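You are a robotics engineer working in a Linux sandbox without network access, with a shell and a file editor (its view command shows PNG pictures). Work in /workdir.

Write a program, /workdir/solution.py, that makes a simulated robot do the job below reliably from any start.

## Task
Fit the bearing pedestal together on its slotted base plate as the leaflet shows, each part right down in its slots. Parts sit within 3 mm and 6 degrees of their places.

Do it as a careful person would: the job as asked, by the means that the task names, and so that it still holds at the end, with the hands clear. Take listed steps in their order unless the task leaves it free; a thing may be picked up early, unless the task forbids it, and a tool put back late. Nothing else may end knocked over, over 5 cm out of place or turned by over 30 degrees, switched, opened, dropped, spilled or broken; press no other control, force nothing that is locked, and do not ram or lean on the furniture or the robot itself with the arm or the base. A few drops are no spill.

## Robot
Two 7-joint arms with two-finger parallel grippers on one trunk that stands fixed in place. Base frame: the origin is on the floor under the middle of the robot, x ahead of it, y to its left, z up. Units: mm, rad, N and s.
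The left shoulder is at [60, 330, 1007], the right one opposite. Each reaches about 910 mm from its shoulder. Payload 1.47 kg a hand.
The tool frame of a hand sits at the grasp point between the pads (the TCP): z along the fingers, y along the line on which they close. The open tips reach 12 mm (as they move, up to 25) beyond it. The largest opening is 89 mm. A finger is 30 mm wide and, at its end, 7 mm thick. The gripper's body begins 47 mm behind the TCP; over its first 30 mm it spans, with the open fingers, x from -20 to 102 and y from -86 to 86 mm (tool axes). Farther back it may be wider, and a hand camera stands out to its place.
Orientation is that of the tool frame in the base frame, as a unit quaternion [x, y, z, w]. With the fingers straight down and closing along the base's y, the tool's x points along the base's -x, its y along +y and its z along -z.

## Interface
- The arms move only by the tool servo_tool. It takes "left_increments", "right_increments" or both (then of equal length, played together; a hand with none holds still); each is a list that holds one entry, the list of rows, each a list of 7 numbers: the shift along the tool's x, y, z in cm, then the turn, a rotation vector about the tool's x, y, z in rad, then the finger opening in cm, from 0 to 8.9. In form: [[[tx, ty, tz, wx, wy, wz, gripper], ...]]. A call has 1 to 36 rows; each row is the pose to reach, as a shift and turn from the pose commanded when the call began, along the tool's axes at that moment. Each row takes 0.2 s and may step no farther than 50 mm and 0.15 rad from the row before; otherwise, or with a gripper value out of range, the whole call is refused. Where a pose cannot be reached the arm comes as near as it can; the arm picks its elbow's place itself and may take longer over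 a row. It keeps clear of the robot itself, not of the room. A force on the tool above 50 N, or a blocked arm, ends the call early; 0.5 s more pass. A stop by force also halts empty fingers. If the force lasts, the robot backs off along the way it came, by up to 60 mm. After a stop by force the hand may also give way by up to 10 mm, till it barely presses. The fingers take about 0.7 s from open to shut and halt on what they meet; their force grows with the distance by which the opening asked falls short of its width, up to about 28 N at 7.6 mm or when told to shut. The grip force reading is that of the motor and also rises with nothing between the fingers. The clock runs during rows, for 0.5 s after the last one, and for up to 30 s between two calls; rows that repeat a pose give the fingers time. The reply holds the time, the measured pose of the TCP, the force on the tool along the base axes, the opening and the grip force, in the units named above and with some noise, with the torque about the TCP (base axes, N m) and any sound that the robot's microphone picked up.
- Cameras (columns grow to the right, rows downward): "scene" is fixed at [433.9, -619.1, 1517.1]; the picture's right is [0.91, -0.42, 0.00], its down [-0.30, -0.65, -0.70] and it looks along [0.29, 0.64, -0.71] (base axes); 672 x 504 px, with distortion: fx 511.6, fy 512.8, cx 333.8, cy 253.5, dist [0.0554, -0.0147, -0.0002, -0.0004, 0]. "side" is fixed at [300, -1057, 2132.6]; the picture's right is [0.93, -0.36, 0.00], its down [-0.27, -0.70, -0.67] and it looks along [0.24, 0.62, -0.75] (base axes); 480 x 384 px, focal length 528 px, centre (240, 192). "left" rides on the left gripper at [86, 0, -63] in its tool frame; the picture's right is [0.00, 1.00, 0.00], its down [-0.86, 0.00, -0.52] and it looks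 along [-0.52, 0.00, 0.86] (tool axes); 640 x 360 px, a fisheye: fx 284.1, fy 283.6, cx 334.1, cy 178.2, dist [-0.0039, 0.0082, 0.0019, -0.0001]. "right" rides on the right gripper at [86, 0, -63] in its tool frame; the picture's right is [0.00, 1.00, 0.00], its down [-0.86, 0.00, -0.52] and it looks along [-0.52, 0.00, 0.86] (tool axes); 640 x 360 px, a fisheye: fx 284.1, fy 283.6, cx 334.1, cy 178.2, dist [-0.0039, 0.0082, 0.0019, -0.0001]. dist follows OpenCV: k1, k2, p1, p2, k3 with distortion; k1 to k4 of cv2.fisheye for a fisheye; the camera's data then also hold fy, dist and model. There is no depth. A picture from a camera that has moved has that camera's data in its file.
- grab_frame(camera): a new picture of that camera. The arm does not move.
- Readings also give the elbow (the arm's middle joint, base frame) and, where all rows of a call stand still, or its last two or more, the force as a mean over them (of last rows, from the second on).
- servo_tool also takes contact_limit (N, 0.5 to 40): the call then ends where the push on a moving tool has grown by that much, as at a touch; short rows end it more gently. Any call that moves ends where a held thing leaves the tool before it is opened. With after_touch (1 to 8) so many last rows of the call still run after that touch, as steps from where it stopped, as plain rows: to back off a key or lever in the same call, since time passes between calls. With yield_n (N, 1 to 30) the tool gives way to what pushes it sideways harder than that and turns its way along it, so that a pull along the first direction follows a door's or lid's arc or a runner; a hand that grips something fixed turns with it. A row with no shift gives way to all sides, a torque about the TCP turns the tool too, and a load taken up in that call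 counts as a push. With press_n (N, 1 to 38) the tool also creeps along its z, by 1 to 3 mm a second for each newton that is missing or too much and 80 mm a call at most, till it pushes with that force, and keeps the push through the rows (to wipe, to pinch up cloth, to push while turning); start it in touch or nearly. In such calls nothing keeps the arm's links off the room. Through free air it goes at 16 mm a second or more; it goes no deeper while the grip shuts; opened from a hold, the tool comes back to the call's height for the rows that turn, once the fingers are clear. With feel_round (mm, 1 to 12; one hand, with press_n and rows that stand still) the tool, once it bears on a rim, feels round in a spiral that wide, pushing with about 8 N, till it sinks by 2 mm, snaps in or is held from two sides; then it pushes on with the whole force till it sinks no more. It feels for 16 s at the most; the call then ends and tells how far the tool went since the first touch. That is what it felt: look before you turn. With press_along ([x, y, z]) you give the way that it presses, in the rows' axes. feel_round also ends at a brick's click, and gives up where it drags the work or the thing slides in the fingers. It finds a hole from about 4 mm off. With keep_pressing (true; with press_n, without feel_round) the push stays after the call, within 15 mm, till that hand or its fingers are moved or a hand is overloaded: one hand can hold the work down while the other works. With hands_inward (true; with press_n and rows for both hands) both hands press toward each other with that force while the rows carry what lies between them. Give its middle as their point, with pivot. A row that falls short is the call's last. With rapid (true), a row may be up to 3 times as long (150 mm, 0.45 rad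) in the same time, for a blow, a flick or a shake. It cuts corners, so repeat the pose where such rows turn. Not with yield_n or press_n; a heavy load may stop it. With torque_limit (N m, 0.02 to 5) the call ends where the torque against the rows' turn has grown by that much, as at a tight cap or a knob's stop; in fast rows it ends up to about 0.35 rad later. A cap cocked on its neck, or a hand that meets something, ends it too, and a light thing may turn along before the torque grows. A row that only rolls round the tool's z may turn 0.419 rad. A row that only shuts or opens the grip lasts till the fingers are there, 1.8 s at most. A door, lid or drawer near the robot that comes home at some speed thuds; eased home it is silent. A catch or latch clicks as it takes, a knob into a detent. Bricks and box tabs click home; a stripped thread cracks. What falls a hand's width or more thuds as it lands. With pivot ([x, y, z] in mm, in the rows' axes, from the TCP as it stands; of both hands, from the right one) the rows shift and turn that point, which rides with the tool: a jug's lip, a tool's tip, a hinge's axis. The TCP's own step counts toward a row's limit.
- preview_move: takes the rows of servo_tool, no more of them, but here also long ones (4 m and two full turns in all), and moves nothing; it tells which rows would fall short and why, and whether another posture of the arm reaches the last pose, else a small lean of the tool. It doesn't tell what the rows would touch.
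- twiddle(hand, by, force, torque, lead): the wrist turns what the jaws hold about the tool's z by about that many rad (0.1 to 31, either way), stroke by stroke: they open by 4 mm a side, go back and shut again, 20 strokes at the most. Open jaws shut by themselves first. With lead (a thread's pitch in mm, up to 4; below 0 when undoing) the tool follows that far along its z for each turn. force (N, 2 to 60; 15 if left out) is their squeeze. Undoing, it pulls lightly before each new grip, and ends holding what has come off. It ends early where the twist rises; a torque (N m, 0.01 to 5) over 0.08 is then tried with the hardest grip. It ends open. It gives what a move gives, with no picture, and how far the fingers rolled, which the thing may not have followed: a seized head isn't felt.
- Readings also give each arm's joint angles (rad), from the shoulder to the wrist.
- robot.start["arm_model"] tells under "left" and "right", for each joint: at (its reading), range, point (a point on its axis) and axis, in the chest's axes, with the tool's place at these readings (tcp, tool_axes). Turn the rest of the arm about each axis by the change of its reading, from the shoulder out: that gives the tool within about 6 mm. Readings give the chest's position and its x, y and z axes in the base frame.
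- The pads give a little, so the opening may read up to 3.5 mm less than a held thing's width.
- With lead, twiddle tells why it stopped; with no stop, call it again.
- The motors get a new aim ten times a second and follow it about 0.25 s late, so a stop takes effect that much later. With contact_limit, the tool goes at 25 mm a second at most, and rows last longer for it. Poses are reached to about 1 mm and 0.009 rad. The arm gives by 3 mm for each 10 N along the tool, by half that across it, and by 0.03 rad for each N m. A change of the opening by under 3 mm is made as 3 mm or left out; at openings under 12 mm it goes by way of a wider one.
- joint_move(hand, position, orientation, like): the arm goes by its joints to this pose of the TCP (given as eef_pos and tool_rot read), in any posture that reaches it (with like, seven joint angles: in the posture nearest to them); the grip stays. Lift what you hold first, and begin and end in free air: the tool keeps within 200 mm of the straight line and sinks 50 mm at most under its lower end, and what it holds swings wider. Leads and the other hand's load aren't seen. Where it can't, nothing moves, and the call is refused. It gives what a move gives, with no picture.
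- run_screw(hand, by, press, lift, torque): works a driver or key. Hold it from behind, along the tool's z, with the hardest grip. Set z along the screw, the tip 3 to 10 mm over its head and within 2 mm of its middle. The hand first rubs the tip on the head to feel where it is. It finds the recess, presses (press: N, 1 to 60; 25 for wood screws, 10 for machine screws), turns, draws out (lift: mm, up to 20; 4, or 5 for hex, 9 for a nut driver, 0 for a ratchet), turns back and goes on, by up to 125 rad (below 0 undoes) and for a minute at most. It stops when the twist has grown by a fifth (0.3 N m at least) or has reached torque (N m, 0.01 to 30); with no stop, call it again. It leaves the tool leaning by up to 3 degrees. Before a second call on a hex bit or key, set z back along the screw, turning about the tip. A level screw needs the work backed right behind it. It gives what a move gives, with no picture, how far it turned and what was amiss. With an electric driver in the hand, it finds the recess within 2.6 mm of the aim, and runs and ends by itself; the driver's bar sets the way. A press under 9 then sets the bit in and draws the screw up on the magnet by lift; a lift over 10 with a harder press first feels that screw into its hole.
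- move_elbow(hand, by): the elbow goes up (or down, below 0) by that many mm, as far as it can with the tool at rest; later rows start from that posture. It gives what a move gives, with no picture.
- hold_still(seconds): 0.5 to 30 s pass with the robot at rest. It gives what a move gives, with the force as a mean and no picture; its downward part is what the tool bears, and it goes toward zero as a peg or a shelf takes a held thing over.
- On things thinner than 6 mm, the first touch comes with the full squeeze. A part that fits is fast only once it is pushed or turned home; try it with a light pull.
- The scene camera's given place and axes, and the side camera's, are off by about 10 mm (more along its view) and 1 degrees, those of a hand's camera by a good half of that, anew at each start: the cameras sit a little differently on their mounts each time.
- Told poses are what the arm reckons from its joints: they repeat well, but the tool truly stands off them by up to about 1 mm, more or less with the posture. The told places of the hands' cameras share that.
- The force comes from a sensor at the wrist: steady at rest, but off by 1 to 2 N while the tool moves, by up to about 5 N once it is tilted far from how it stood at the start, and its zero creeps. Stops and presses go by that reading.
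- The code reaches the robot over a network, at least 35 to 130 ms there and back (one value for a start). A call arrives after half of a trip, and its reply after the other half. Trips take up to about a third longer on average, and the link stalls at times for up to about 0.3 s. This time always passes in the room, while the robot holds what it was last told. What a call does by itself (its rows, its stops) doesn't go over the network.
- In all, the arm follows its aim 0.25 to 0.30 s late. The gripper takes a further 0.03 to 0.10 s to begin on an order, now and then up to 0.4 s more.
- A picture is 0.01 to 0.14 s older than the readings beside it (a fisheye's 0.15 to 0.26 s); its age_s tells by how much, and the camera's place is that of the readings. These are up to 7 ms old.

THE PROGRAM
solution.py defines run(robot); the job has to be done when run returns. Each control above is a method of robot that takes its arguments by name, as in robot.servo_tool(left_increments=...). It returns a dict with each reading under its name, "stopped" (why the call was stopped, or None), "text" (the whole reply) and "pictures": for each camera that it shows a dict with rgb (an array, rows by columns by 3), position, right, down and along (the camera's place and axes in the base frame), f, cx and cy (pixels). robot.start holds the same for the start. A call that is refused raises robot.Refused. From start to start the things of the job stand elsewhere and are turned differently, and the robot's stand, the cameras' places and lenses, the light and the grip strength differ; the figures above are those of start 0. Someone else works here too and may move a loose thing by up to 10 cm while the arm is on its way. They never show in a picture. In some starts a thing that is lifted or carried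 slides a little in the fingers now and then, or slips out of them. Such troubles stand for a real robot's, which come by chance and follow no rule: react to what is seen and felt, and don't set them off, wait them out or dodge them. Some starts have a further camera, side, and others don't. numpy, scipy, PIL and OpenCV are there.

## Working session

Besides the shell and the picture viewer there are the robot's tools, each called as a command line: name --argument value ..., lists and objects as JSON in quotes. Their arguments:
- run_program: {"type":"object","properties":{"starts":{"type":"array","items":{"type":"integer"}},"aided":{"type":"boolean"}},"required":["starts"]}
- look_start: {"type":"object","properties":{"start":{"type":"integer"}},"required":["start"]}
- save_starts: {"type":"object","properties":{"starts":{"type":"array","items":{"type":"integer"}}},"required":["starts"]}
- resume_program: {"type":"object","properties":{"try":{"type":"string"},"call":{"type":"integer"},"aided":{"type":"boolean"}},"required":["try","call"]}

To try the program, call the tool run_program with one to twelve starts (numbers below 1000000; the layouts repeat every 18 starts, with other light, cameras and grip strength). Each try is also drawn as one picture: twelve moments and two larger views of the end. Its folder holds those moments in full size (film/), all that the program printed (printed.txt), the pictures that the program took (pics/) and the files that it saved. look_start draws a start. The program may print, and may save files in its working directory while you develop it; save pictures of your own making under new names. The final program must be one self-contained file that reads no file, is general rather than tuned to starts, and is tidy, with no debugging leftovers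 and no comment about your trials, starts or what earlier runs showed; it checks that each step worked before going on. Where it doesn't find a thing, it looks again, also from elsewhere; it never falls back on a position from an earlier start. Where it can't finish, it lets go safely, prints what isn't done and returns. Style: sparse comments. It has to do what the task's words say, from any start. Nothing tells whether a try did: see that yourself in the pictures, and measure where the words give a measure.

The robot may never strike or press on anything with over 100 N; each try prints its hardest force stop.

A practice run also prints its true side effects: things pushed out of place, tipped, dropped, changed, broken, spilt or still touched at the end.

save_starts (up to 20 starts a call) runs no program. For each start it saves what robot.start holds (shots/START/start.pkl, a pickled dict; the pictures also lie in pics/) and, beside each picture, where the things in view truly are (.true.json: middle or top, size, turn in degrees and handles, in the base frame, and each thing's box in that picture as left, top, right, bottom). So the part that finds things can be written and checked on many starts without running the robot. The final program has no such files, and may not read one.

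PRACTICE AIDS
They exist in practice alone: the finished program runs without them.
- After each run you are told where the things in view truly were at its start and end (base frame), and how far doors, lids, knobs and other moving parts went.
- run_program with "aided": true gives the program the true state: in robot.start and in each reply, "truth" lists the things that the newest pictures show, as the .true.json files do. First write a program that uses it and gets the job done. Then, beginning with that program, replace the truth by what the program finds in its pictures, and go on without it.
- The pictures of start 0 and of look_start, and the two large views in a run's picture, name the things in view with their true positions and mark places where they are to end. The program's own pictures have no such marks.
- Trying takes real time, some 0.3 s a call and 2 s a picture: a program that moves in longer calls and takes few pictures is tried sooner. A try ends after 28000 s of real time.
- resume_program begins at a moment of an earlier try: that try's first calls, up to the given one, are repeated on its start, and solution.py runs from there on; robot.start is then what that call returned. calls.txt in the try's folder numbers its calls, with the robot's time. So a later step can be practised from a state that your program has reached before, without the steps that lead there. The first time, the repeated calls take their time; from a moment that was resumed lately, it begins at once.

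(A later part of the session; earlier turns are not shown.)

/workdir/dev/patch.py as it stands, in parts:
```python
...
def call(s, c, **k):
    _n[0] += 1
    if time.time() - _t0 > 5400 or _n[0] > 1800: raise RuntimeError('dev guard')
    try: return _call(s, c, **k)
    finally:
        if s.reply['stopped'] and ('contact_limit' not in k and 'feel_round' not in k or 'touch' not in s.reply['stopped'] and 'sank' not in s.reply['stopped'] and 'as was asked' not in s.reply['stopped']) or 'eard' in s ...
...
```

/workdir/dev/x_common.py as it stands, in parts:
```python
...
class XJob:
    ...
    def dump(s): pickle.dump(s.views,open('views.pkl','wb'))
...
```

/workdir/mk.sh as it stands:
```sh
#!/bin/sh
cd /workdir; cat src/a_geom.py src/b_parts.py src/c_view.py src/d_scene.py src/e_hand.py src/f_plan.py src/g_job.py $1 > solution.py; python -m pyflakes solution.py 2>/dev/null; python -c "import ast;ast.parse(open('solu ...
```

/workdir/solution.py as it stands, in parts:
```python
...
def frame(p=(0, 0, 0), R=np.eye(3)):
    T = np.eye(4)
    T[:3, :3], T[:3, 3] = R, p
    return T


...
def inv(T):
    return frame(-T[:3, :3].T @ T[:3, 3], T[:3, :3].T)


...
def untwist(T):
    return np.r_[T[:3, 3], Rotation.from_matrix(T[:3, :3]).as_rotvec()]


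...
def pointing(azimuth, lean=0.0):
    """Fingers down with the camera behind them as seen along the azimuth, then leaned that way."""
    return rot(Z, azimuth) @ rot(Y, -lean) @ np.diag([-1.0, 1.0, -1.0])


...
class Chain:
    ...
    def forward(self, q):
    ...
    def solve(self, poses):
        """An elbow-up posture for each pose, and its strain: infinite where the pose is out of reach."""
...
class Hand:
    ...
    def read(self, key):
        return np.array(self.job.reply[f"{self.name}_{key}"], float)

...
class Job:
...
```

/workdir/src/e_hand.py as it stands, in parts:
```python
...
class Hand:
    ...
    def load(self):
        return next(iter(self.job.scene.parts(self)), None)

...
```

resume_program --try "027_start57" --call 669 --aided true

```text
start 57: the program ran to its end; ended at 1241 s after 4 calls; force stops 0; side effects: bp boss1 is still touched; picture: runs/030_start57/film.png
truly, at the start (base frame, mm): slotted base plate middle [564.0, 142.0, 744.0], turned -98.0 degrees; long web plate middle [770.0, 449.0, 788.0], turned -80.0 degrees; cross rib middle [666.0, -95.0, 784.0], turned -1.0 degrees; lifting lug middle [649.0, 509.0, 780.0], turned 10.0 degrees; round boss middle [745.0, 102.0, 752.0], turned 23.0 degrees; long web plate middle [721.0, 440.0, 788.0], turned -80.0 degrees; cross rib middle [665.0, -147.0, 784.0], turned -1.0 degrees; lifting lug middle [657.0, 460.0, 780.0], turned 10.0 degrees; round boss middle [540.0, 205.0, 760.0], turned -36.0 degrees; gusset middle [708.0, -207.0, 779.0], turned -1.0 degrees; gusset middle [707.0, -267.0, 779.0], turned -1.0 degrees; gusset middle [621.0, -206.0, 779.0], turned 179.0 degrees; gusset middle [620.0, -266.0, 779.0], turned 179.0 degrees;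 top plate middle [463.0, 354.0, 755.0], turned 124.0 degrees; plate rest middle [510.0, 442.0, 748.0], turned -100.0 degrees; small parts board middle [665.0, -187.0, 749.0], turned -91.0 degrees
truly, at the end (base frame, mm): slotted base plate middle [528.0, 108.0, 744.0], turned -97.0 degrees; long web plate middle [509.0, 110.0, 778.0], turned 83.0 degrees; cross rib middle [537.0, 177.0, 774.0], turned 173.0 degrees; lifting lug middle [542.0, 223.0, 770.0], turned -7.0 degrees; round boss middle [534.0, 154.0, 821.0], turned 16.0 degrees; long web plate middle [547.0, 105.0, 778.0], turned -97.0 degrees; cross rib middle [520.0, 38.0, 774.0], turned 173.0 degrees; lifting lug middle [514.0, -8.0, 770.0], turned -7.0 degrees; round boss middle [567.0, -484.0, 939.0], turned -105.0 degrees; gusset middle [488.0, 137.0, 769.0], turned 173.0 degrees; gusset middle [574.0, 126.0, 769.0], turned -7.0 degrees; gusset middle [482.0, 89.0, 769.0], turned 173.0 degrees; gusset middle [569.0, 79.0, 769.0], turned -7.0 degrees; top plate middle [528.0, 108.0, 812.0], turned -97.0 degrees; plate rest middle [510.0, 442.0, 748.0], turned -100.0 degrees; small parts board middle [664.0, -187.0, 749.0], turned -91.0 degrees
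Grasp(pose=array([[ -0.26,   0.  ,   0.97, -16.95],
       [  0.  ,   1.  ,   0.  ,   0.  ],
       [ -0.97,   0.  ,  -0.26,  24.8 ],
       [  0.  ,   0.  ,   0.  ,   1.  ]]), width=26, opening=40, cost=np.float64(4.926990816987241)) [[ -0.26   0.     0.97 -17.05]
 [  0.     1.     0.     0.  ]
 [ -0.97   0.    -0.26  24.69]
 [  0.     0.     0.     1.  ]] [[ -0.13  -0.99  -0.03 549.5 ]
 [ -0.96   0.14  -0.26 -53.2 ]
 [  0.26  -0.    -0.97 920.4 ]
 [  0.     0.     0.     1.  ]]
[[ -0.25   0.12   0.96 504.48]
 [  0.03   0.99  -0.12  62.81]
 [ -0.97   0.    -0.26 980.39]
 [  0.     0.     0.     1.  ]] [ 1.    0.25  0.04  2.09 -1.67  1.11 -0.83] [[[  60. -330. 1007.]
  [  60. -330. 1007.]
  [ 100. -268. 1291.]
  [ 125. -224. 1278.]
  [ 274.   35. 1093.]
  [ 274.   35. 1093.]
  [ 361.   81. 1019.]]]
    right hand would fall short: row 1 (row 1: the arm would meet the robot's body; short by 24.0 mm and 0.367 rad; another posture of the arm reaches the last pose)
REFUSED {'hand': 'right', 'position': [504.4849732723541, 62.80687795365828, 980.3916426361551], 'like': [0.9995751566209609, 0.25347070046202613, 0.044687553002424524, 2.092184443721993, -1.6708982834050332, 1.1106681158778717, -0.8283673771862632], 'orientation': [0.04908421479714902, 0.7911883528035075, -0.037746137749483426, 0.6084299132445878]}
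ok joint_move {'hand': 'right', 'position': [580.0, -480.0, 960.0], 'like': [-0.280699508144286, 0.24355121719701125, -2.1267219675002133e-06, 1.7561912737766983, -0.00011352334393570957, 1.1419145957375738, 2.560861066604639], 'orientation': [-0.14943813247359922, 0.9887710779360424, 0.0, 0.0]} [-0.28  0.24  0.    1.76  0.    1.14  2.56]
REFUSED {'hand': 'right', 'position': [504.4849732723541, 62.80687795365828, 980.3916426361551], 'like': [0.9995751566209609, 0.25347070046202613, 0.044687553002424524, 2.092184443721993, -1.6708982834050332, 1.1106681158778717, -0.8283673771862632], 'orientation': [0.04908421479714902, 0.7911883528035075, -0.037746137749483426, 0.6084299132445878]}
joint_move was refused: it found no way there; nothing moved
```

```bash
cd /workdir; cat runs/030_start57/printed.txt | cut -c1-400; cat runs/030_start57/log.txt
```

```text
Grasp(pose=array([[ -0.26,   0.  ,   0.97, -16.95],
       [  0.  ,   1.  ,   0.  ,   0.  ],
       [ -0.97,   0.  ,  -0.26,  24.8 ],
       [  0.  ,   0.  ,   0.  ,   1.  ]]), width=26, opening=40, cost=np.float64(4.926990816987241)) [[ -0.26   0.     0.97 -17.05]
 [  0.     1.     0.     0.  ]
 [ -0.97   0.    -0.26  24.69]
 [  0.     0.     0.     1.  ]] [[ -0.13  -0.99  -0.03 549.5 ]
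 [ -0.96   0.14  -0.26 -53.2 ]
 [  0.26  -0.    -0.97 920.4 ]
 [  0.     0.     0.     1.  ]]
[[ -0.25   0.12   0.96 504.48]
 [  0.03   0.99  -0.12  62.81]
 [ -0.97   0.    -0.26 980.39]
 [  0.     0.     0.     1.  ]] [ 1.    0.25  0.04  2.09 -1.67  1.11 -0.83] [[[  60. -330. 1007.]
  [  60. -330. 1007.]
  [ 100. -268. 1291.]
  [ 125. -224. 1278.]
  [ 274.   35. 1093.]
  [ 274.   35. 1093.]
  [ 361.   81. 1019.]]]
    right hand would fall short: row 1 (row 1: the arm would meet the robot's body; short by 24.0 mm and 0.367 rad; another posture of the arm reaches the last pose)
REFUSED {'hand': 'right', 'position': [504.4849732723541, 62.80687795365828, 980.3916426361551], 'like': [0.9995751566209609, 0.25347070046202613, 0.044687553002424524, 2.092184443721993, -1.6708982834050332, 1.1106681158778717, -0.8283673771862632], 'orientation': [0.04908421479714902, 0.7911883528035075, -0.037746137749483426, 0.6084299132445878]}
ok joint_move {'hand': 'right', 'position': [580.0, -480.0, 960.0], 'like': [-0.280699508144286, 0.24355121719701125, -2.1267219675002133e-06, 1.7561912737766983, -0.00011352334393570957, 1.1419145957375738, 2.560861066604639], 'orientation': [-0.14943813247359922, 0.9887710779360424, 0.0, 0.0]} [-0.28  0.24  0.    1.76  0.    1.14  2.56]
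REFUSED {'hand': 'right', 'position': [504.4849732723541, 62.80687795365828, 980.3916426361551], 'like': [0.9995751566209609, 0.25347070046202613, 0.044687553002424524, 2.092184443721993, -1.6708982834050332, 1.1106681158778717, -0.8283673771862632], 'orientation': [0.04908421479714902, 0.7911883528035075, -0.037746137749483426, 0.6084299132445878]}
joint_move was refused: it found no way there; nothing moved
```

```bash
cd /workdir; ./mk.sh dev/patch.py; cat >> solution.py <<'EOF'

def run(robot):
    job = Job(robot); rng = np.random.default_rng(0); data = []
    hand = job.hands[1]; hand.order = 0.0
    def jm(pose, q):
        try:
            job.call("joint_move", hand=hand.name, position=pose[:3, 3].tolist(), orientation=Rotation.from_matrix(pose[:3, :3]).as_quat().tolist(), like=q.tolist())
            hand.aim = pose
            return True
        except Trouble as e: return False
    while len(data) < 260:
        R = pointing(np.radians(rng.uniform(-50, 40)), np.radians(rng.uniform(20, 80)))
        pose = frame((rng.uniform(350, 560), rng.uniform(-200, 220), rng.uniform(900, 1060)), R)
        q, c = hand.chain.solve(pose)
        if not np.isfinite(c[0]): continue
        pts = hand.chain.forward(q)[1][0]
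        if pts[4, 0] > 320: continue
        row = [*(untwist(inv(hand.pose) @ pose) / [10, 10, 10, 1, 1, 1]).tolist(), 0]
        text = robot.preview_move(right_increments=[[row]])['text']
        ok = jm(pose, q[0])
        data.append((pose, q[0], pts, ok, hand.read('joint angles'), hand.read('elbow'), text))
    pickle.dump(data, open('body.pkl', 'wb'))
EOF
```

```text
2097 solution.py
```

resume_program --try "027_start57" --call 669 --aided true

```text
start 57: the program ran to its end; ended at 1812 s after 520 calls; force stops 0; side effects: bp boss1 on the floor; picture: runs/031_start57/film.png
truly, at the start (base frame, mm): slotted base plate middle [564.0, 142.0, 744.0], turned -98.0 degrees; long web plate middle [770.0, 449.0, 788.0], turned -80.0 degrees; cross rib middle [666.0, -95.0, 784.0], turned -1.0 degrees; lifting lug middle [649.0, 509.0, 780.0], turned 10.0 degrees; round boss middle [745.0, 102.0, 752.0], turned 23.0 degrees; long web plate middle [721.0, 440.0, 788.0], turned -80.0 degrees; cross rib middle [665.0, -147.0, 784.0], turned -1.0 degrees; lifting lug middle [657.0, 460.0, 780.0], turned 10.0 degrees; round boss middle [540.0, 205.0, 760.0], turned -36.0 degrees; gusset middle [708.0, -207.0, 779.0], turned -1.0 degrees; gusset middle [707.0, -267.0, 779.0], turned -1.0 degrees; gusset middle [621.0, -206.0, 779.0], turned 179.0 degrees; gusset middle [620.0, -266.0, 779.0], turned 179.0 degrees; top plate middle [463.0, 354.0, 755.0], turned 124.0 degrees; plate rest middle [510.0, 442.0, 748.0], turned -100.0 degrees; small parts board middle [665.0, -187.0, 749.0], turned -91.0 degrees
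truly, at the end (base frame, mm): slotted base plate middle [528.0, 108.0, 744.0], turned -97.0 degrees; long web plate middle [509.0, 110.0, 778.0], turned 83.0 degrees; cross rib middle [537.0, 177.0, 774.0], turned 173.0 degrees; lifting lug middle [542.0, 223.0, 770.0], turned -7.0 degrees; round boss middle [534.0, 154.0, 821.0], turned 16.0 degrees; long web plate middle [547.0, 105.0, 778.0], turned -97.0 degrees; cross rib middle [520.0, 38.0, 774.0], turned 173.0 degrees; lifting lug middle [514.0, -8.0, 770.0], turned -7.0 degrees; round boss middle [292.0, 220.0, 12.0], turned -45.0 degrees; gusset middle [488.0, 137.0, 769.0], turned 173.0 degrees; gusset middle [574.0, 126.0, 769.0], turned -7.0 degrees; gusset middle [482.0, 89.0, 769.0], turned 173.0 degrees; gusset middle [569.0, 79.0, 769.0], turned -7.0 degrees; top plate middle [528.0, 108.0, 812.0], turned -97.0 degrees; plate rest middle [510.0, 442.0, 748.0], turned -100.0 degrees; small parts board middle [664.0, -187.0, 749.0], turned -91.0 degrees
```

View /workdir/start0/pics/000_side.png

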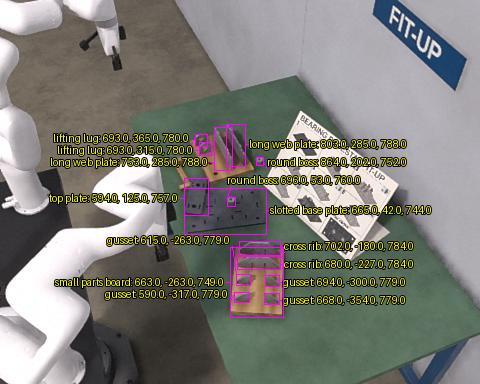

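```bash
cd /workdir; cat > /tmp/a.py <<'EOF'
import pickle, numpy as np, collections, re
np.set_printoptions(suppress=True, linewidth=200, precision=2)
D=pickle.load(open('/workdir/runs/031_start57/body.pkl','rb'))
print(collections.Counter((d[3], re.sub(r'[\d.]+','#',d[6])[:110]) for d in D))
import cv2
img=np.full((700,1400,3),255,np.uint8)
for pose,q,pts,ok,qq,el,text in D:
    same = ok and np.abs(qq-q).max()<0.35
    col=(0,160,0) if same else (255,0,0) if ok else (0,0,255)
    w=pts[4]
    cv2.circle(img,(int((w[0]-100)*2.5),int(350-w[1]*1.2)),4,col,-1)
    cv2.circle(img,(int(700+(w[0]-100)*2.5),int(350-(w[2]-1130)*2)),4,col,-1)
cv2.imwrite('/workdir/pics/body.png',img)
for pose,q,pts,ok,qq,el,text in sorted(D,key=lambda d:d[2][4,0]):
    if not ok: print(pts[3].round(), pts[4].round(), pts[6].round(), q, 'body' in text)
EOF
python /tmp/a.py | head -120
```

```text
Counter({(True, 'every row is in reach'): 248, (False, 'every row is in reach'): 5, (True, "right hand would fall short: row # (row #: the arm would meet the robot's body; short by # mm and # rad; anoth"): 5, (False, "right hand would fall short: row # (row #: the arm would meet the robot's body; short by # mm and # rad; anoth"): 1, (False, 'right hand would fall short: row # (row #: the arm would meet the other arm; short by # mm and # rad; no clear'): 1})
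[  80.  -97. 1192.] [ 135.  208. 1027.] [227. 246. 955.] [ 1.51  0.73 -0.11  1.56 -1.26  1.42 -0.87] False
[-143. -312. 1224.] [ 199. -233. 1227.] [ 307. -208. 1172.] [ 0.   -0.92  0.36  2.67  0.52  0.93  2.64] False
[ -60. -383. 1275.] [ 208. -230. 1107.] [ 244. -142. 1028.] [ 0.46 -0.63  0.12  2.92 -1.66  0.15 -1.27] False
[ -38. -295. 1286.] [ 296. -222. 1204.] [ 409. -206. 1158.] [-0.13 -0.51  0.44  2.5   0.6   0.59  2.53] False
[ 122. -268. 1291.] [ 311. -101. 1047.] [ 423.  -50. 1033.] [ 0.85  0.12 -0.11  2.44  0.4  -0.24  2.87] False
[ 135. -115. 1199.] [ 315.  180. 1141.] [ 413.  172. 1066.] [ 1.31  0.7  -0.32  1.29 -0.82  1.61 -1.11] True
[  71. -352. 1304.] [ 315. -195. 1107.] [ 338. -142.  997.] [ 0.93 -0.2  -0.42  2.57 -2.61  0.25 -0.53] False
```

View /workdir/pics/body.png

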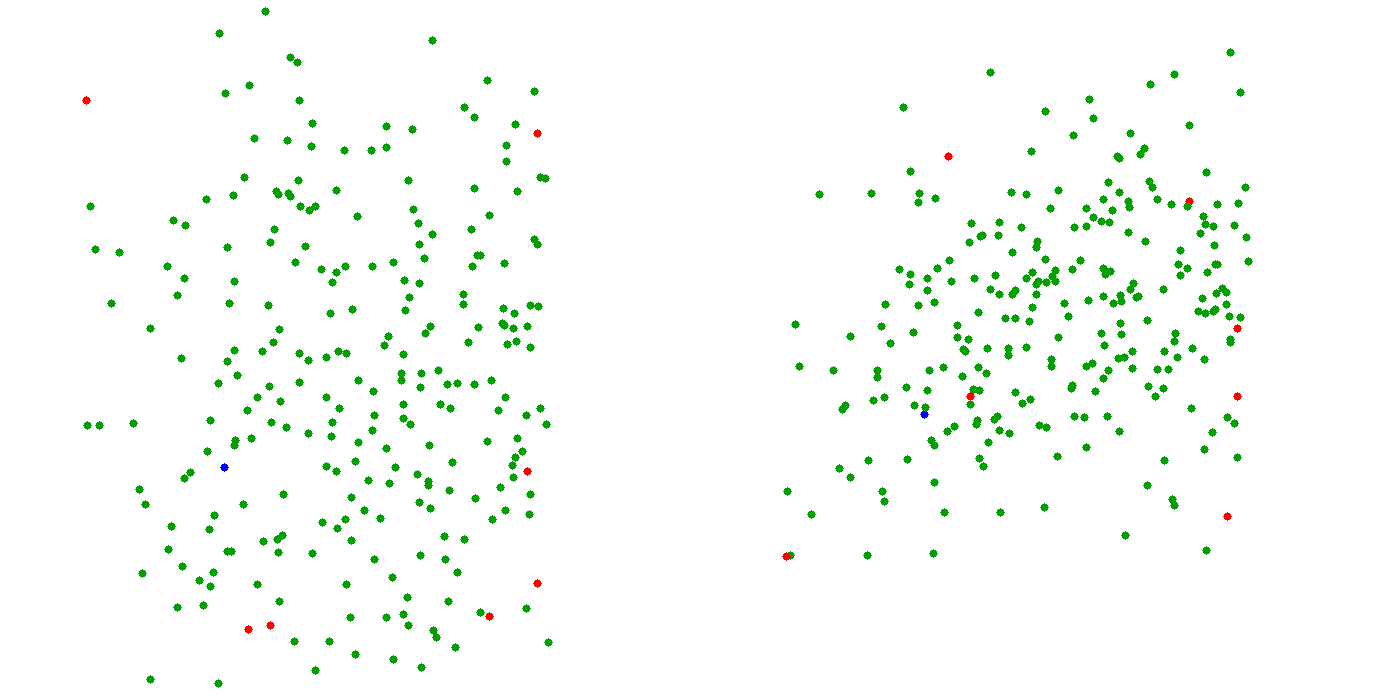

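```bash
cd /workdir; ./mk.sh dev/patch.py; cat >> solution.py <<'EOF'

def run(robot):
    job = Job(robot)
    def jm(hand, pose, q):
        try:
            job.call("joint_move", hand=hand.name, position=pose[:3, 3].tolist(), orientation=Rotation.from_matrix(pose[:3, :3]).as_quat().tolist(), like=q.tolist())
            hand.aim = pose
            return True
        except Trouble as e: return False
    for hand in job.hands:
        q0 = hand.chain.solve(frame((480, 450 * hand.side, 1100), pointing(0)))[0][0]
        q0[1], q0[3] = 0.0, 1.45
        print(hand.name, q0)
        for q6 in (1.8, 1.5, 1.3, 1.1, 0.9, 0.7, 0.5, 0.3, 0.1):
            line = ''
            q7s = np.arange(-2.9, 3.0, 0.3)
            for q7 in q7s:
                q = q0.copy(); q[5], q[6] = q6, q7
                pose = hand.chain.forward(q[None])[0][0]
                ok = jm(hand, pose, q)
                line += 'X' if not ok else '.' if np.abs(hand.read('joint angles') - q).max() < 0.15 else 'o'
            print(q6, line, flush=True)
            q = q0.copy(); q[5], q[6] = q6, 0.5; jm(hand, hand.chain.forward(q[None])[0][0], q)
        print(q7s)
EOF
```

```text
2097 solution.py
```

run_program --starts '[0]' --aided true

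```text
start 0: the program ran to its end; ended at 744 s after 378 calls; force stops 0; side effects: none; picture: runs/032_start0/film.png
truly, at the start (base frame, mm): slotted base plate middle [665.0, 42.0, 744.0], turned 167.0 degrees; long web plate middle [803.0, 285.0, 788.0], turned -90.0 degrees; cross rib middle [702.0, -180.0, 784.0], turned -25.0 degrees; lifting lug middle [693.0, 365.0, 780.0], turned 0.0 degrees; round boss middle [864.0, 202.0, 752.0], turned 83.0 degrees; long web plate middle [753.0, 285.0, 788.0], turned -90.0 degrees; cross rib middle [680.0, -227.0, 784.0], turned -25.0 degrees; lifting lug middle [693.0, 315.0, 780.0], turned 0.0 degrees; round boss middle [696.0, 53.0, 760.0], turned 74.0 degrees; gusset middle [694.0, -300.0, 779.0], turned -25.0 degrees; gusset middle [668.0, -354.0, 779.0], turned -25.0 degrees; gusset middle [615.0, -263.0, 779.0], turned 155.0 degrees; gusset middle [590.0, -317.0, 779.0], turned 155.0 degrees; top plate middle [594.0, 125.0, 757.0], turned -117.0 degrees; small parts board middle [663.0, -263.0, 749.0], turned -115.0 degrees
truly, at the end (base frame, mm): slotted base plate middle [665.0, 42.0, 744.0], turned 167.0 degrees; long web plate middle [803.0, 285.0, 788.0], turned -90.0 degrees; cross rib middle [702.0, -180.0, 784.0], turned -25.0 degrees; lifting lug middle [693.0, 365.0, 780.0], turned 0.0 degrees; round boss middle [864.0, 202.0, 752.0], turned 83.0 degrees; long web plate middle [753.0, 285.0, 788.0], turned -90.0 degrees; cross rib middle [680.0, -227.0, 784.0], turned -25.0 degrees; lifting lug middle [693.0, 315.0, 780.0], turned 0.0 degrees; round boss middle [696.0, 53.0, 760.0], turned 74.0 degrees; gusset middle [694.0, -300.0, 779.0], turned -25.0 degrees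; gusset middle [668.0, -354.0, 779.0], turned -25.0 degrees; gusset middle [615.0, -263.0, 779.0], turned 155.0 degrees; gusset middle [590.0, -317.0, 779.0], turned 155.0 degrees; top plate middle [594.0, 125.0, 757.0], turned -117.0 degrees
left [-1.29  0.    0.89  1.45  0.18  1.49  2.71]
1.8 oooooooooooooooooooo
1.5 oooooooooooooooooooo
1.3 oooooooooooooooooooo
1.1 oooooooooooooooooooo
0.9 oooooooooooooooooooo
0.7 oooooooooooooooooooo
0.5 oooooooooooooooooooo
0.3 oooooooooooooooooooo
0.1 oooooooooooooooooooo
[-2.9 -2.6 -2.3 -2.  -1.7 -1.4 -1.1 -0.8 -0.5 -0.2  0.1  0.4  0.7  1.   1.3  1.6  1.9  2.2  2.5  2.8]
right [-1.29  0.    0.89  1.45  0.18  1.49  2.71]
1.8 .ooooooooooooooooooo
1.5 oooooooooooooooooooo
1.3 oooooooooooooooooooo
1.1 oooooooooooooooooooo
0.9 oooooooooooooooooooo
0.7 oooooooooooooooooooo
0.5 oooooooooooooooooooo
0.3 oooooooooooooooooooo
0.1 oooooooooooooooooooo
[-2.9 -2.6 -2.3 -2.  -1.7 -1.4 -1.1 -0.8 -0.5 -0.2  0.1  0.4  0.7  1.   1.3  1.6  1.9  2.2  2.5  2.8]
```

```bash
cd /workdir; cat > /tmp/a.py <<'EOF'
import pickle, numpy as np
np.set_printoptions(suppress=True, linewidth=200, precision=2)
D=pickle.load(open('/workdir/runs/031_start57/body.pkl','rb'))
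for pose,q,pts,ok,qq,el,text in sorted(D,key=lambda d:d[1][6]):
    if -1.8<q[6]<0.5 or 'body' in text: print(ok, q, qq if ok else '', pts[4].round(), pose[:3,3].round(), 'body' in text)
EOF
python /tmp/a.py | head -70
```

```text
True [ 1.25  0.2  -0.15  1.85 -0.36  0.69 -2.37] [ 1.19  0.2  -0.09  1.84 -0.38  0.69 -2.35] [ 258.   73. 1196.] [ 370.  208. 1007.] True
True [ 0.95 -0.04 -0.15  2.17 -0.5   0.86 -1.78] [ 0.85 -0.04 -0.04  2.17 -0.51  0.86 -1.77] [ 319.  -62. 1186.] [450. -20. 968.] False
True [ 0.87 -0.54 -0.37  2.66 -1.37  0.33 -1.76] [ 0.84 -0.54 -0.35  2.66 -1.37  0.32 -1.76] [ 273. -234. 1163.] [ 448. -107. 1021.] False
True [ 0.98 -0.29 -0.15  2.36 -0.65  0.88 -1.75] [ 0.96 -0.29 -0.13  2.36 -0.64  0.87 -1.75] [ 271. -109. 1204.] [418. -61. 997.] False
True [ 0.81 -0.17 -0.15  2.43 -0.98  0.5  -1.72] [ 0.79 -0.17 -0.13  2.42 -0.98  0.5  -1.71] [ 312. -137. 1147.] [475. -58. 963.] False
True [ 1.19 -0.02 -0.18  2.09 -0.61  0.92 -1.68] [ 1.05 -0.02 -0.03  2.09 -0.61  0.93 -1.68] [ 262.   -4. 1205.] [400.  58. 996.] False
True [ 1.08 -0.15 -0.15  2.06 -0.63  1.1  -1.67] [ 1.01 -0.15 -0.1   2.06 -0.62  1.09 -1.68] [ 280.  -48. 1263.] [ 436.  -16. 1059.] False
True [ 0.97 -0.13 -0.03  2.31 -1.28  0.26 -1.67] [ 0.91 -0.13  0.02  2.31 -1.27  0.26 -1.68] [ 262.  -57. 1171.] [ 380.  120. 1024.] False
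True [ 1.24 -0.06 -0.23  2.17 -1.06  0.6  -1.67] [ 1.29 -0.06 -0.29  2.17 -1.07  0.6  -1.66] [ 261.  -20. 1194.] [ 418.  108. 1035.] False
True [ 1.36  0.13 -0.31  1.95 -1.01  0.63 -1.66] [ 1.24  0.13 -0.18  1.95 -1.03  0.64 -1.64] [ 264.   44. 1194.] [ 426.  173. 1040.] False
True [ 0.98 -0.37 -0.11  2.28 -0.52  1.17 -1.61] [ 0.95 -0.37 -0.09  2.29 -0.52  1.16 -1.61] [ 256. -112. 1255.] [ 388.  -93. 1034.] False
True [ 1.52  0.26 -0.32  1.87 -0.81  0.79 -1.58] [ 1.47  0.26 -0.27  1.87 -0.82  0.8  -1.57] [ 210.  100. 1166.] [360. 205. 984.] False
True [ 0.62 -1.07 -0.08  3.03 -1.47  0.38 -1.58] [ 0.61 -1.07 -0.07  3.03 -1.47  0.37 -1.58] [ 160. -274. 1137.] [ 367. -156. 1037.] False
True [ 1.19 -0.12 -0.15  2.18 -0.59  1.01 -1.55] [ 1.14 -0.12 -0.1   2.19 -0.58  1.01 -1.55] [ 244.  -25. 1210.] [374.  19. 991.] False
True [ 0.92 -0.54 -0.12  2.64 -1.1   0.75 -1.54] [ 0.89 -0.54 -0.09  2.64 -1.09  0.74 -1.55] [ 225. -170. 1179.] [ 410. -104. 1011.] False
True [ 1.31 -0.15 -0.21  2.26 -1.03  0.77 -1.54] [ 1.2  -0.15 -0.1   2.26 -1.01  0.75 -1.55] [ 220.  -27. 1194.] [ 379.   79. 1020.] False
True [ 0.95 -0.12 -0.2   2.37 -0.9   0.7  -1.54] [ 0.9  -0.12 -0.15  2.37 -0.88  0.7  -1.55] [ 305. -106. 1149.] [462. -61. 949.] False
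True [ 1.34 -0.03 -0.25  2.23 -1.01  0.68 -1.53] [ 1.21 -0.03 -0.12  2.22 -1.01  0.69 -1.53] [ 231.   -6. 1166.] [378. 103. 984.] False
True [ 1.38  0.59 -0.29  1.29 -0.67  1.23 -1.5 ] [ 1.36  0.59 -0.26  1.29 -0.7   1.23 -1.49] [ 265.  184. 1200.] [ 453.  210. 1024.] False
True [ 0.97 -0.46 -0.14  2.57 -1.02  0.84 -1.5 ] [ 0.94 -0.46 -0.11  2.57 -1.02  0.84 -1.5 ] [ 235. -149. 1184.] [ 414. -103. 1004.] False
True [ 1.41  0.51 -0.32  1.66 -0.67  0.87 -1.49] [ 1.38  0.5  -0.28  1.66 -0.7   0.88 -1.47] [ 263.  141. 1120.] [423. 203. 926.] False
True [ 1.44  0.16 -0.31  1.95 -0.91  0.87 -1.48] [ 1.39  0.16 -0.26  1.94 -0.92  0.88 -1.47] [ 235.   65. 1181.] [ 403.  146. 1003.] False
True [ 1.22  0.16 -0.26  1.9  -0.72  1.02 -1.46] [ 1.19  0.16 -0.22  1.9  -0.73  1.03 -1.46] [ 302.   34. 1197.] [465.  57. 998.] False
True [ 0.87  0.17  0.06  2.08 -1.33  0.47 -1.43] [ 0.88  0.17  0.05  2.08 -1.33  0.47 -1.42] [ 312.    2. 1134.] [461. 130. 966.] False
True [ 1.41  0.29 -0.21  1.52 -0.53  1.4  -1.41] [ 1.37  0.28 -0.16  1.52 -0.54  1.4  -1.4 ] [ 216.  128. 1269.] [ 361.  146. 1056.] False
True [ 1.29 -0.01 -0.2   2.2  -0.7   0.93 -1.4 ] [ 0.97 -0.01  0.11  2.2  -0.7   0.93 -1.4 ] [ 235.   -1. 1164.] [369.  44. 948.] False
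True [ 1.27  0.84 -0.31  0.89 -0.71  1.58 -1.39] [ 1.27  0.84 -0.3   0.89 -0.72  1.58 -1.4 ] [ 314.  215. 1192.] [ 513.  158. 1038.] False
True [ 1.43  0.15 -0.29  1.93 -0.84  1.03 -1.38] [ 1.36  0.15 -0.21  1.93 -0.85  1.04 -1.38] [ 229.   67. 1191.] [ 399.  114. 1003.] True
True [ 1.27  0.48 -0.26  1.53 -0.6   1.18 -1.38] [ 1.23  0.48 -0.21  1.53 -0.63  1.19 -1.37] [ 307.  132. 1173.] [468. 134. 971.] False
True [ 1.37  1.02 -0.39  0.8  -0.88  1.54 -1.36] [ 1.36  1.03 -0.37  0.78 -0.89  1.55 -1.37] [ 273.  258. 1121.] [ 506.  209. 1021.] False
True [ 1.56  1.11 -0.71  0.7  -0.64  1.93 -1.36] [ 1.55  1.1  -0.68  0.71 -0.66  1.94 -1.35] [ 206.  282. 1129.] [ 417.  154. 1054.] False
True [ 1.1  -0.   -0.24  2.24 -0.84  0.86 -1.36] [ 1.12 -0.01 -0.26  2.24 -0.84  0.86 -1.36] [ 299.  -50. 1149.] [452. -29. 942.] False
True [ 1.25  0.14 -0.36  2.23 -1.09  0.56 -1.35] [ 1.19  0.14 -0.29  2.23 -1.1   0.57 -1.35] [ 297.  -25. 1101.] [446.  52. 905.] False
True [ 1.24  0.59 -0.2   1.22 -0.48  1.44 -1.35] [ 1.19  0.58 -0.12  1.22 -0.52  1.46 -1.33] [ 303.  170. 1219.] [ 445.  158. 1004.] False
True [ 1.01 -0.54 -0.13  2.61 -1.34  0.87 -1.33] [ 0.97 -0.54 -0.09  2.61 -1.32  0.85 -1.35] [ 213. -154. 1187.] [ 421.  -96. 1045.] False
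True [ 1.27 -0.27 -0.18  2.38 -0.93  1.03 -1.33] [ 1.23 -0.27 -0.14  2.38 -0.92  1.02 -1.34] [ 209.  -61. 1193.] [ 375.  -21. 1000.] False
True [ 1.07 -0.18 -0.12  2.37 -1.56  0.41 -1.33] [ 0.97 -0.18 -0.02  2.37 -1.55  0.39 -1.32] [ 249.  -67. 1170.] [ 391.   89. 1021.] False
True [ 1.16  0.51 -0.14  1.36 -0.32  1.35 -1.32] [ 1.14  0.51 -0.1   1.36 -0.34  1.36 -1.31] [ 318.  143. 1211.] [423. 151. 975.] False
True [ 1.11 -0.24 -0.16  2.54 -0.79  0.83 -1.32] [ 1.12 -0.24 -0.17  2.54 -0.8   0.83 -1.31] [ 231.  -97. 1131.] [359. -62. 910.] False
True [ 0.68 -0.08  0.27  2.3  -1.34  0.59 -1.32] [ 0.67 -0.08  0.28  2.3  -1.34  0.59 -1.32] [ 261.  -45. 1157.] [431.  62. 995.] False
True [ 1.3  -0.38 -0.43  2.57 -1.75  0.37 -1.32] [ 1.24 -0.37 -0.38  2.57 -1.75  0.35 -1.31] [ 246. -134. 1153.] [371.  32. 999.] False
True [ 1.43  0.4  -0.36  1.72 -0.87  1.03 -1.31] [ 1.39  0.4  -0.31  1.72 -0.88  1.04 -1.31] [ 265.  117. 1153.] [454. 144. 979.] False
True [ 1.32  0.51 -0.18  1.42 -0.41  1.31 -1.31] [ 1.33  0.51 -0.19  1.42 -0.4   1.31 -1.32] [ 255.  169. 1192.] [376. 182. 965.] False
True [ 0.97 -0.36 -0.16  2.36 -1.05  1.19 -1.31] [ 0.94 -0.36 -0.14  2.36 -1.04  1.18 -1.32] [ 268. -127. 1226.] [ 460. -163. 1057.] False
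True [ 1.01 -0.07 -0.17  1.99 -0.61  1.33 -1.31] [ 1.15 -0.07 -0.3   1.98 -0.61  1.33 -1.3 ] [ 316.  -48. 1259.] [ 450.  -83. 1041.] False
True [ 1.19 -0.64 -0.11  2.62 -0.99  1.25 -1.31] [ 1.22 -0.64 -0.14  2.62 -0.99  1.26 -1.3 ] [ 169. -147. 1208.] [ 356. -138. 1030.] True
True [ 1.24  0.35 -0.24  1.86 -0.55  0.98 -1.31] [ 1.2   0.35 -0.2   1.86 -0.57  0.99 -1.3 ] [ 302.   72. 1125.] [432.  84. 902.] False
True [ 0.64 -0.75 -0.42  2.95 -2.09  0.14 -1.31] [ 0.62 -0.75 -0.4   2.95 -2.08  0.13 -1.3 ] [ 226. -304. 1109.] [ 377. -165.  952.] False
True [ 0.98  0.27 -0.04  2.06 -1.35  0.5  -1.3 ] [ 0.96  0.27 -0.02  2.06 -1.36  0.51 -1.29] [ 311.   20. 1096.] [457. 132. 915.] False
True [ 1.57  0.95 -0.61  0.73 -0.44  1.94 -1.29] [ 1.55  0.94 -0.56  0.73 -0.48  1.95 -1.28] [ 188.  264. 1208.] [ 370.  166. 1054.] False
True [ 1.03 -0.23 -0.19  2.29 -0.95  1.14 -1.29] [ 0.99 -0.23 -0.15  2.29 -0.94  1.13 -1.29] [ 281.  -94. 1211.] [ 458. -118. 1025.] False
True [ 0.97  0.17 -0.    2.01 -1.62  0.36 -1.29] [ 0.94  0.17  0.04  2.01 -1.61  0.38 -1.3 ] [ 301.   22. 1156.] [ 435.  187. 1010.] False
True [ 1.21  0.01 -0.23  2.21 -0.79  0.95 -1.28] [ 1.29  0.01 -0.31  2.21 -0.79  0.95 -1.28] [ 268.  -19. 1154.] [415.  -2. 942.] False
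True [ 1.47  0.19 -0.35  1.93 -1.04  1.   -1.28] [ 1.43  0.2  -0.31  1.93 -1.04  1.01 -1.28] [ 238.   70. 1175.] [ 431.  117. 1010.] False
True [ 1.49  0.66 -0.27  1.24 -0.64  1.42 -1.28] [ 1.48  0.66 -0.26  1.25 -0.65  1.42 -1.28] [ 200.  221. 1175.] [378. 216. 988.] False
True [ 1.12 -0.3  -0.18  2.5  -1.    0.94 -1.28] [ 1.06 -0.3  -0.13  2.5  -1.    0.93 -1.28] [ 235. -101. 1163.] [401. -76. 967.] False
True [ 1.53  0.26 -0.37  1.94 -0.98  0.92 -1.27] [ 1.47  0.26 -0.3   1.94 -1.    0.93 -1.27] [ 222.   86. 1146.] [401. 147. 969.] False
True [ 0.95 -0.28 -0.13  2.4  -1.58  0.58 -1.27] [ 0.9  -0.28 -0.09  2.4  -1.58  0.56 -1.27] [ 271. -113. 1189.] [ 464.   -4. 1056.] False
False [ 0.46 -0.63  0.12  2.92 -1.66  0.15 -1.27]  [ 208. -230. 1107.] [ 355. -106.  933.] False
True [ 0.97 -0.08 -0.18  2.29 -0.67  0.99 -1.27] [ 1.06 -0.08 -0.27  2.29 -0.68  1.   -1.26] [ 309.  -85. 1161.] [436. -97. 937.] False
True [ 1.12 -0.16 -0.11  2.41 -1.6   0.39 -1.26] [ 1.05 -0.16 -0.04  2.4  -1.6   0.38 -1.26] [ 233.  -60. 1151.] [358.  99. 991.] False
True [ 0.99 -0.74 -0.1   2.78 -1.5   0.94 -1.25] [ 0.95 -0.74 -0.07  2.79 -1.49  0.92 -1.25] [ 180. -192. 1170.] [ 405. -141. 1055.] False
True [ 1.27  0.85 -0.24  0.84 -0.55  1.73 -1.25] [ 1.26  0.85 -0.21  0.83 -0.57  1.74 -1.24] [ 295.  225. 1202.] [ 453.  160. 1008.] False
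True [ 1.32  0.13 -0.35  2.02 -1.17  0.96 -1.24] [ 1.36  0.13 -0.4   2.02 -1.17  0.95 -1.24] [ 291.   18. 1173.] [ 496.   46. 1017.] False
True [ 1.14  0.55 -0.1   1.49 -1.29  1.08 -1.24] [ 1.15  0.55 -0.1   1.49 -1.29  1.07 -1.24] [ 316.  143. 1146.] [ 543.  179. 1029.] False
True [ 1.47  0.8  -0.32  1.06 -0.79  1.64 -1.24] [ 1.45  0.8  -0.28  1.06 -0.82  1.65 -1.23] [ 216.  244. 1160.] [ 425.  184. 1020.] False
True [ 1.27  0.02 -0.31  2.19 -1.23  0.87 -1.21] [ 1.18  0.02 -0.21  2.19 -1.23  0.87 -1.21] [ 276.  -17. 1157.] [468.  28. 991.] False
True [ 1.03 -0.61 -0.11  2.73 -1.48  0.91 -1.21] [ 1.   -0.61 -0.09  2.72 -1.47  0.9  -1.21] [ 191. -168. 1166.] [ 406. -110. 1036.] False
True [ 0.9   0.    0.2   2.29 -1.27  0.73 -1.21] [ 0.93  0.    0.17  2.29 -1.27  0.72 -1.2 ] [ 223.   -9. 1131.] [384.  83. 951.] False
True [ 1.66  0.1  -0.31  1.94 -1.06  1.26 -1.2 ] [ 1.61  0.1  -0.26  1.94 -1.06  1.28 -1.2 ] [ 148.   81. 1208.] [ 351.  120. 1054.] FalseTraceback (most recent call last):
  File "/tmp/a.py", line 5, in <module>
    if -1.8<q[6]<0.5 or 'body' in text: print(ok, q, qq if ok else '', pts[4].round(), pose[:3,3].round(), 'body' in text)
                                        ~~~~~^^^^^^^^^^^^^^^^^^^^^^^^^^^^^^^^^^^^^^^^^^^^^^^^^^^^^^^^^^^^^^^^^^^^^^^^^^^^^
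BrokenPipeError: [Errno 32] Broken pipe
```

```bash
cd /workdir; cat > /tmp/a.py <<'EOF'
import pickle, numpy as np
np.set_printoptions(suppress=True, linewidth=200, precision=2)
D=pickle.load(open('/workdir/runs/031_start57/body.pkl','rb'))
for pose,q,pts,ok,qq,el,text in sorted(D,key=lambda d:d[1][6]):
    if -0.98<q[6]<0.5 and (q[4]<-1.3 or not ok): print(ok, q, qq[4:] if ok else '', 'body' in text)
EOF
python /tmp/a.py | head -50; sed -n 1,40p dev/lay.py | head -30
```

```text
True [ 1.1  -0.64 -0.11  2.95 -1.59  0.92 -0.97] [-1.58  0.89 -0.98] False
True [ 0.65 -0.01  0.18  2.21 -1.34  1.33 -0.97] [-1.33  1.33 -0.97] False
True [ 0.37 -0.66  0.02  2.75 -2.08  0.19 -0.97] [-2.08  0.18 -0.96] False
True [ 1.42 -0.14 -0.24  2.38 -1.75  0.86 -0.96] [-1.75  0.84 -0.96] False
True [ 0.83 -0.62 -0.06  2.81 -1.89  0.8  -0.95] [-1.89  0.78 -0.94] False
True [ 1.26  0.44 -0.09  1.87 -1.47  0.97 -0.94] [-1.47  0.98 -0.95] False
True [ 1.05  0.34  0.01  1.86 -1.36  1.51 -0.94] [-1.35  1.5  -0.94] False
True [ 1.3   0.17  0.1   2.05 -1.32  1.42 -0.94] [-1.33  1.44 -0.94] False
True [ 1.42 -0.03 -0.3   2.24 -1.93  0.56 -0.94] [-1.94  0.56 -0.93] False
True [ 0.79 -0.01  0.23  2.44 -1.38  0.82 -0.94] [-1.38  0.82 -0.93] False
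True [ 1.11  0.46 -0.1   1.79 -1.57  1.22 -0.92] [-1.57  1.22 -0.92] False
True [ 0.55  0.02  0.21  2.42 -1.36  0.89 -0.9 ] [-1.36  0.89 -0.89] False
True [ 1.02  0.17 -0.05  1.93 -2.11  0.33 -0.9 ] [-2.11  0.33 -0.9 ] False
True [ 1.29  0.74 -0.25  1.55 -1.53  1.03 -0.89] [-1.53  1.04 -0.89] False
True [ 1.3   0.42 -0.09  1.87 -1.66  1.03 -0.88] [-1.67  1.03 -0.88] False
True [ 1.22  0.26  0.05  2.03 -1.37  1.37 -0.88] [-1.38  1.38 -0.87] False
False [ 1.51  0.73 -0.11  1.56 -1.26  1.42 -0.87]  False
True [ 1.18 -0.17 -0.23  2.45 -1.84  0.9  -0.87] [-1.83  0.89 -0.87] False
True [ 0.97 -0.48 -0.09  2.75 -1.9   0.85 -0.87] [-1.89  0.83 -0.87] False
True [ 1.29 -0.36 -0.17  2.64 -1.55  1.41 -0.87] [-1.55  1.41 -0.87] False
True [ 1.02 -0.37 -0.16  2.78 -1.59  0.92 -0.87] [-1.58  0.9  -0.87] False
True [ 1.28 -0.41 -0.15  2.79 -1.64  1.02 -0.85] [-1.64  0.99 -0.85] False
True [ 0.44 -0.42  0.05  2.75 -2.02  0.4  -0.84] [-2.03  0.4  -0.83] False
True [ 1.14 -0.38 -0.15  2.7  -1.72  1.22 -0.84] [-1.72  1.21 -0.84] False
True [ 1.13 -0.39 -0.13  2.77 -1.78  0.89 -0.83] [-1.77  0.88 -0.83] False
True [ 0.98 -0.42 -0.09  2.86 -1.82  0.7  -0.83] [-1.82  0.68 -0.82] False
True [ 1.49 -0.25 -0.2   2.59 -1.69  1.21 -0.83] [-1.68  1.2  -0.83] False
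True [ 1.21  0.25 -0.21  2.04 -2.02  0.4  -0.82] [-2.03  0.4  -0.82] False
True [ 0.94  0.29  0.03  2.09 -1.64  1.11 -0.81] [-1.65  1.12 -0.81] False
True [ 0.99  0.06  0.17  2.29 -1.39  1.41 -0.8 ] [-1.39  1.41 -0.81] False
True [ 1.43 -0.09 -0.24  2.31 -2.1   0.71 -0.8 ] [-2.09  0.72 -0.8 ] False
True [ 1.47 -0.23 -0.22  2.57 -1.38  1.45 -0.8 ] [-1.37  1.45 -0.8 ] False
True [ 0.91  0.14  0.14  2.23 -1.31  1.41 -0.77] [-1.3   1.4  -0.77] False
True [ 1.13  0.43 -0.09  1.96 -1.75  1.06 -0.75] [-1.75  1.06 -0.75] False
True [ 1.42  0.53 -0.15  1.89 -1.68  1.   -0.74] [-1.69  1.01 -0.74] False
True [ 1.12 -0.45 -0.12  2.91 -1.73  1.06 -0.72] [-1.72  1.04 -0.72] False
True [ 0.72  0.07  0.22  2.25 -2.17  0.56 -0.72] [-2.18  0.56 -0.71] False
True [ 1.44  0.47 -0.04  1.99 -1.48  1.3  -0.71] [-1.48  1.31 -0.71] False
True [ 1.23 -0.24 -0.16  2.66 -2.03  0.82 -0.7 ] [-1.57  0.99 -0.86] False
True [ 0.99  0.16 -0.02  2.13 -2.25  0.47 -0.68] [-2.26  0.46 -0.66] False
True [ 1.    0.12  0.19  2.38 -1.52  1.34 -0.66] [-1.52  1.34 -0.66] False
True [ 0.74 -0.18 -0.07  2.5  -2.27  0.55 -0.65] [-2.27  0.55 -0.65] False
True [ 1.2  -0.15 -0.15  2.5  -2.24  0.61 -0.65] [-2.24  0.61 -0.64] False
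True [ 1.34 -0.15 -0.22  2.65 -1.39  1.39 -0.65] [-1.38  1.37 -0.65] False
True [ 0.81 -0.4  -0.42  2.52 -2.58  0.37 -0.64] [-2.58  0.37 -0.63] False
True [ 0.8   0.18  0.15  2.31 -1.31  1.54 -0.63] [-1.31  1.54 -0.63] False
True [ 1.01  0.31  0.01  2.21 -1.83  1.02 -0.63] [-1.83  1.02 -0.64] False
True [ 1.23  0.23  0.12  2.3  -1.78  1.2  -0.63] [-1.78  1.2  -0.63] False
True [ 1.14  0.14  0.16  2.35 -1.99  1.03 -0.62] [-1.99  1.04 -0.62] True
True [ 1.34 -0.28 -0.18  2.79 -1.34  1.5  -0.61] [-1.34  1.49 -0.61] False
exec(open('/workdir/dev/d0.py').read())
def load(k):
    S=Scene(); ats,S.outline=pickle.load(open(f'/workdir/dev/scene{k}.pkl','rb'))
    for t,a in zip([S.base,S.large,S.small,S.rest,S.leaflet,S.top,*S.bosses],ats): t.at=a
    if k==9: S.bosses[0].at=flat(608,206,753,0.1)@LYING; S.bosses[1].at=flat(870,475,747)
    return S
def plan_view(S,label='',s=.4,extra=()):
    im=np.full((int(700*s),int(1400*s),3),255,np.uint8)
    px=lambda p:np.c_[(750-p[:,1])*s,(1050-p[:,0])*s]
    cv2.fillPoly(im,[px(S.outline).astype(np.int32)],(205,230,205))
    for y in(330,-330):
        cv2.circle(im,tuple(px(np.array([[60,y]]))[0].astype(int).tolist()),int(718*s),(200,200,255),1)
    for t in sorted(S.known(),key=lambda t:apply(t.pose,t.shape.points)[:,2].max()):
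        for p in t.shape.prisms:
            P=apply(t.pose@p.place,np.array([(*xy,z) for xy in p.loops[0] for z in(p.low,p.high)]))
            col={'base plate':(90,90,110),'top plate':(40,40,200),'boss':(255,0,0),'leaflet':(230,230,230)}.get(t.name,(220,170,90) if 'board' in t.name or 'rest' in t.name else (0,0,0))
            cv2.fillConvexPoly(im,cv2.convexHull((px(P)*16).astype(np.int32)),col,cv2.LINE_AA,4)
    for P,col in extra:
        for p in px(P): cv2.circle(im,(int(p[0]),int(p[1])),1,col,-1)
    cv2.putText(im,label,(5,18),0,.6,(0,0,0),1)
    return im
if __name__=='__main__' and sys.argv[0].endswith('lay.py'):
    save('lay',tile([plan_view(load(k),str(k)) for k in range(18)],3))
```

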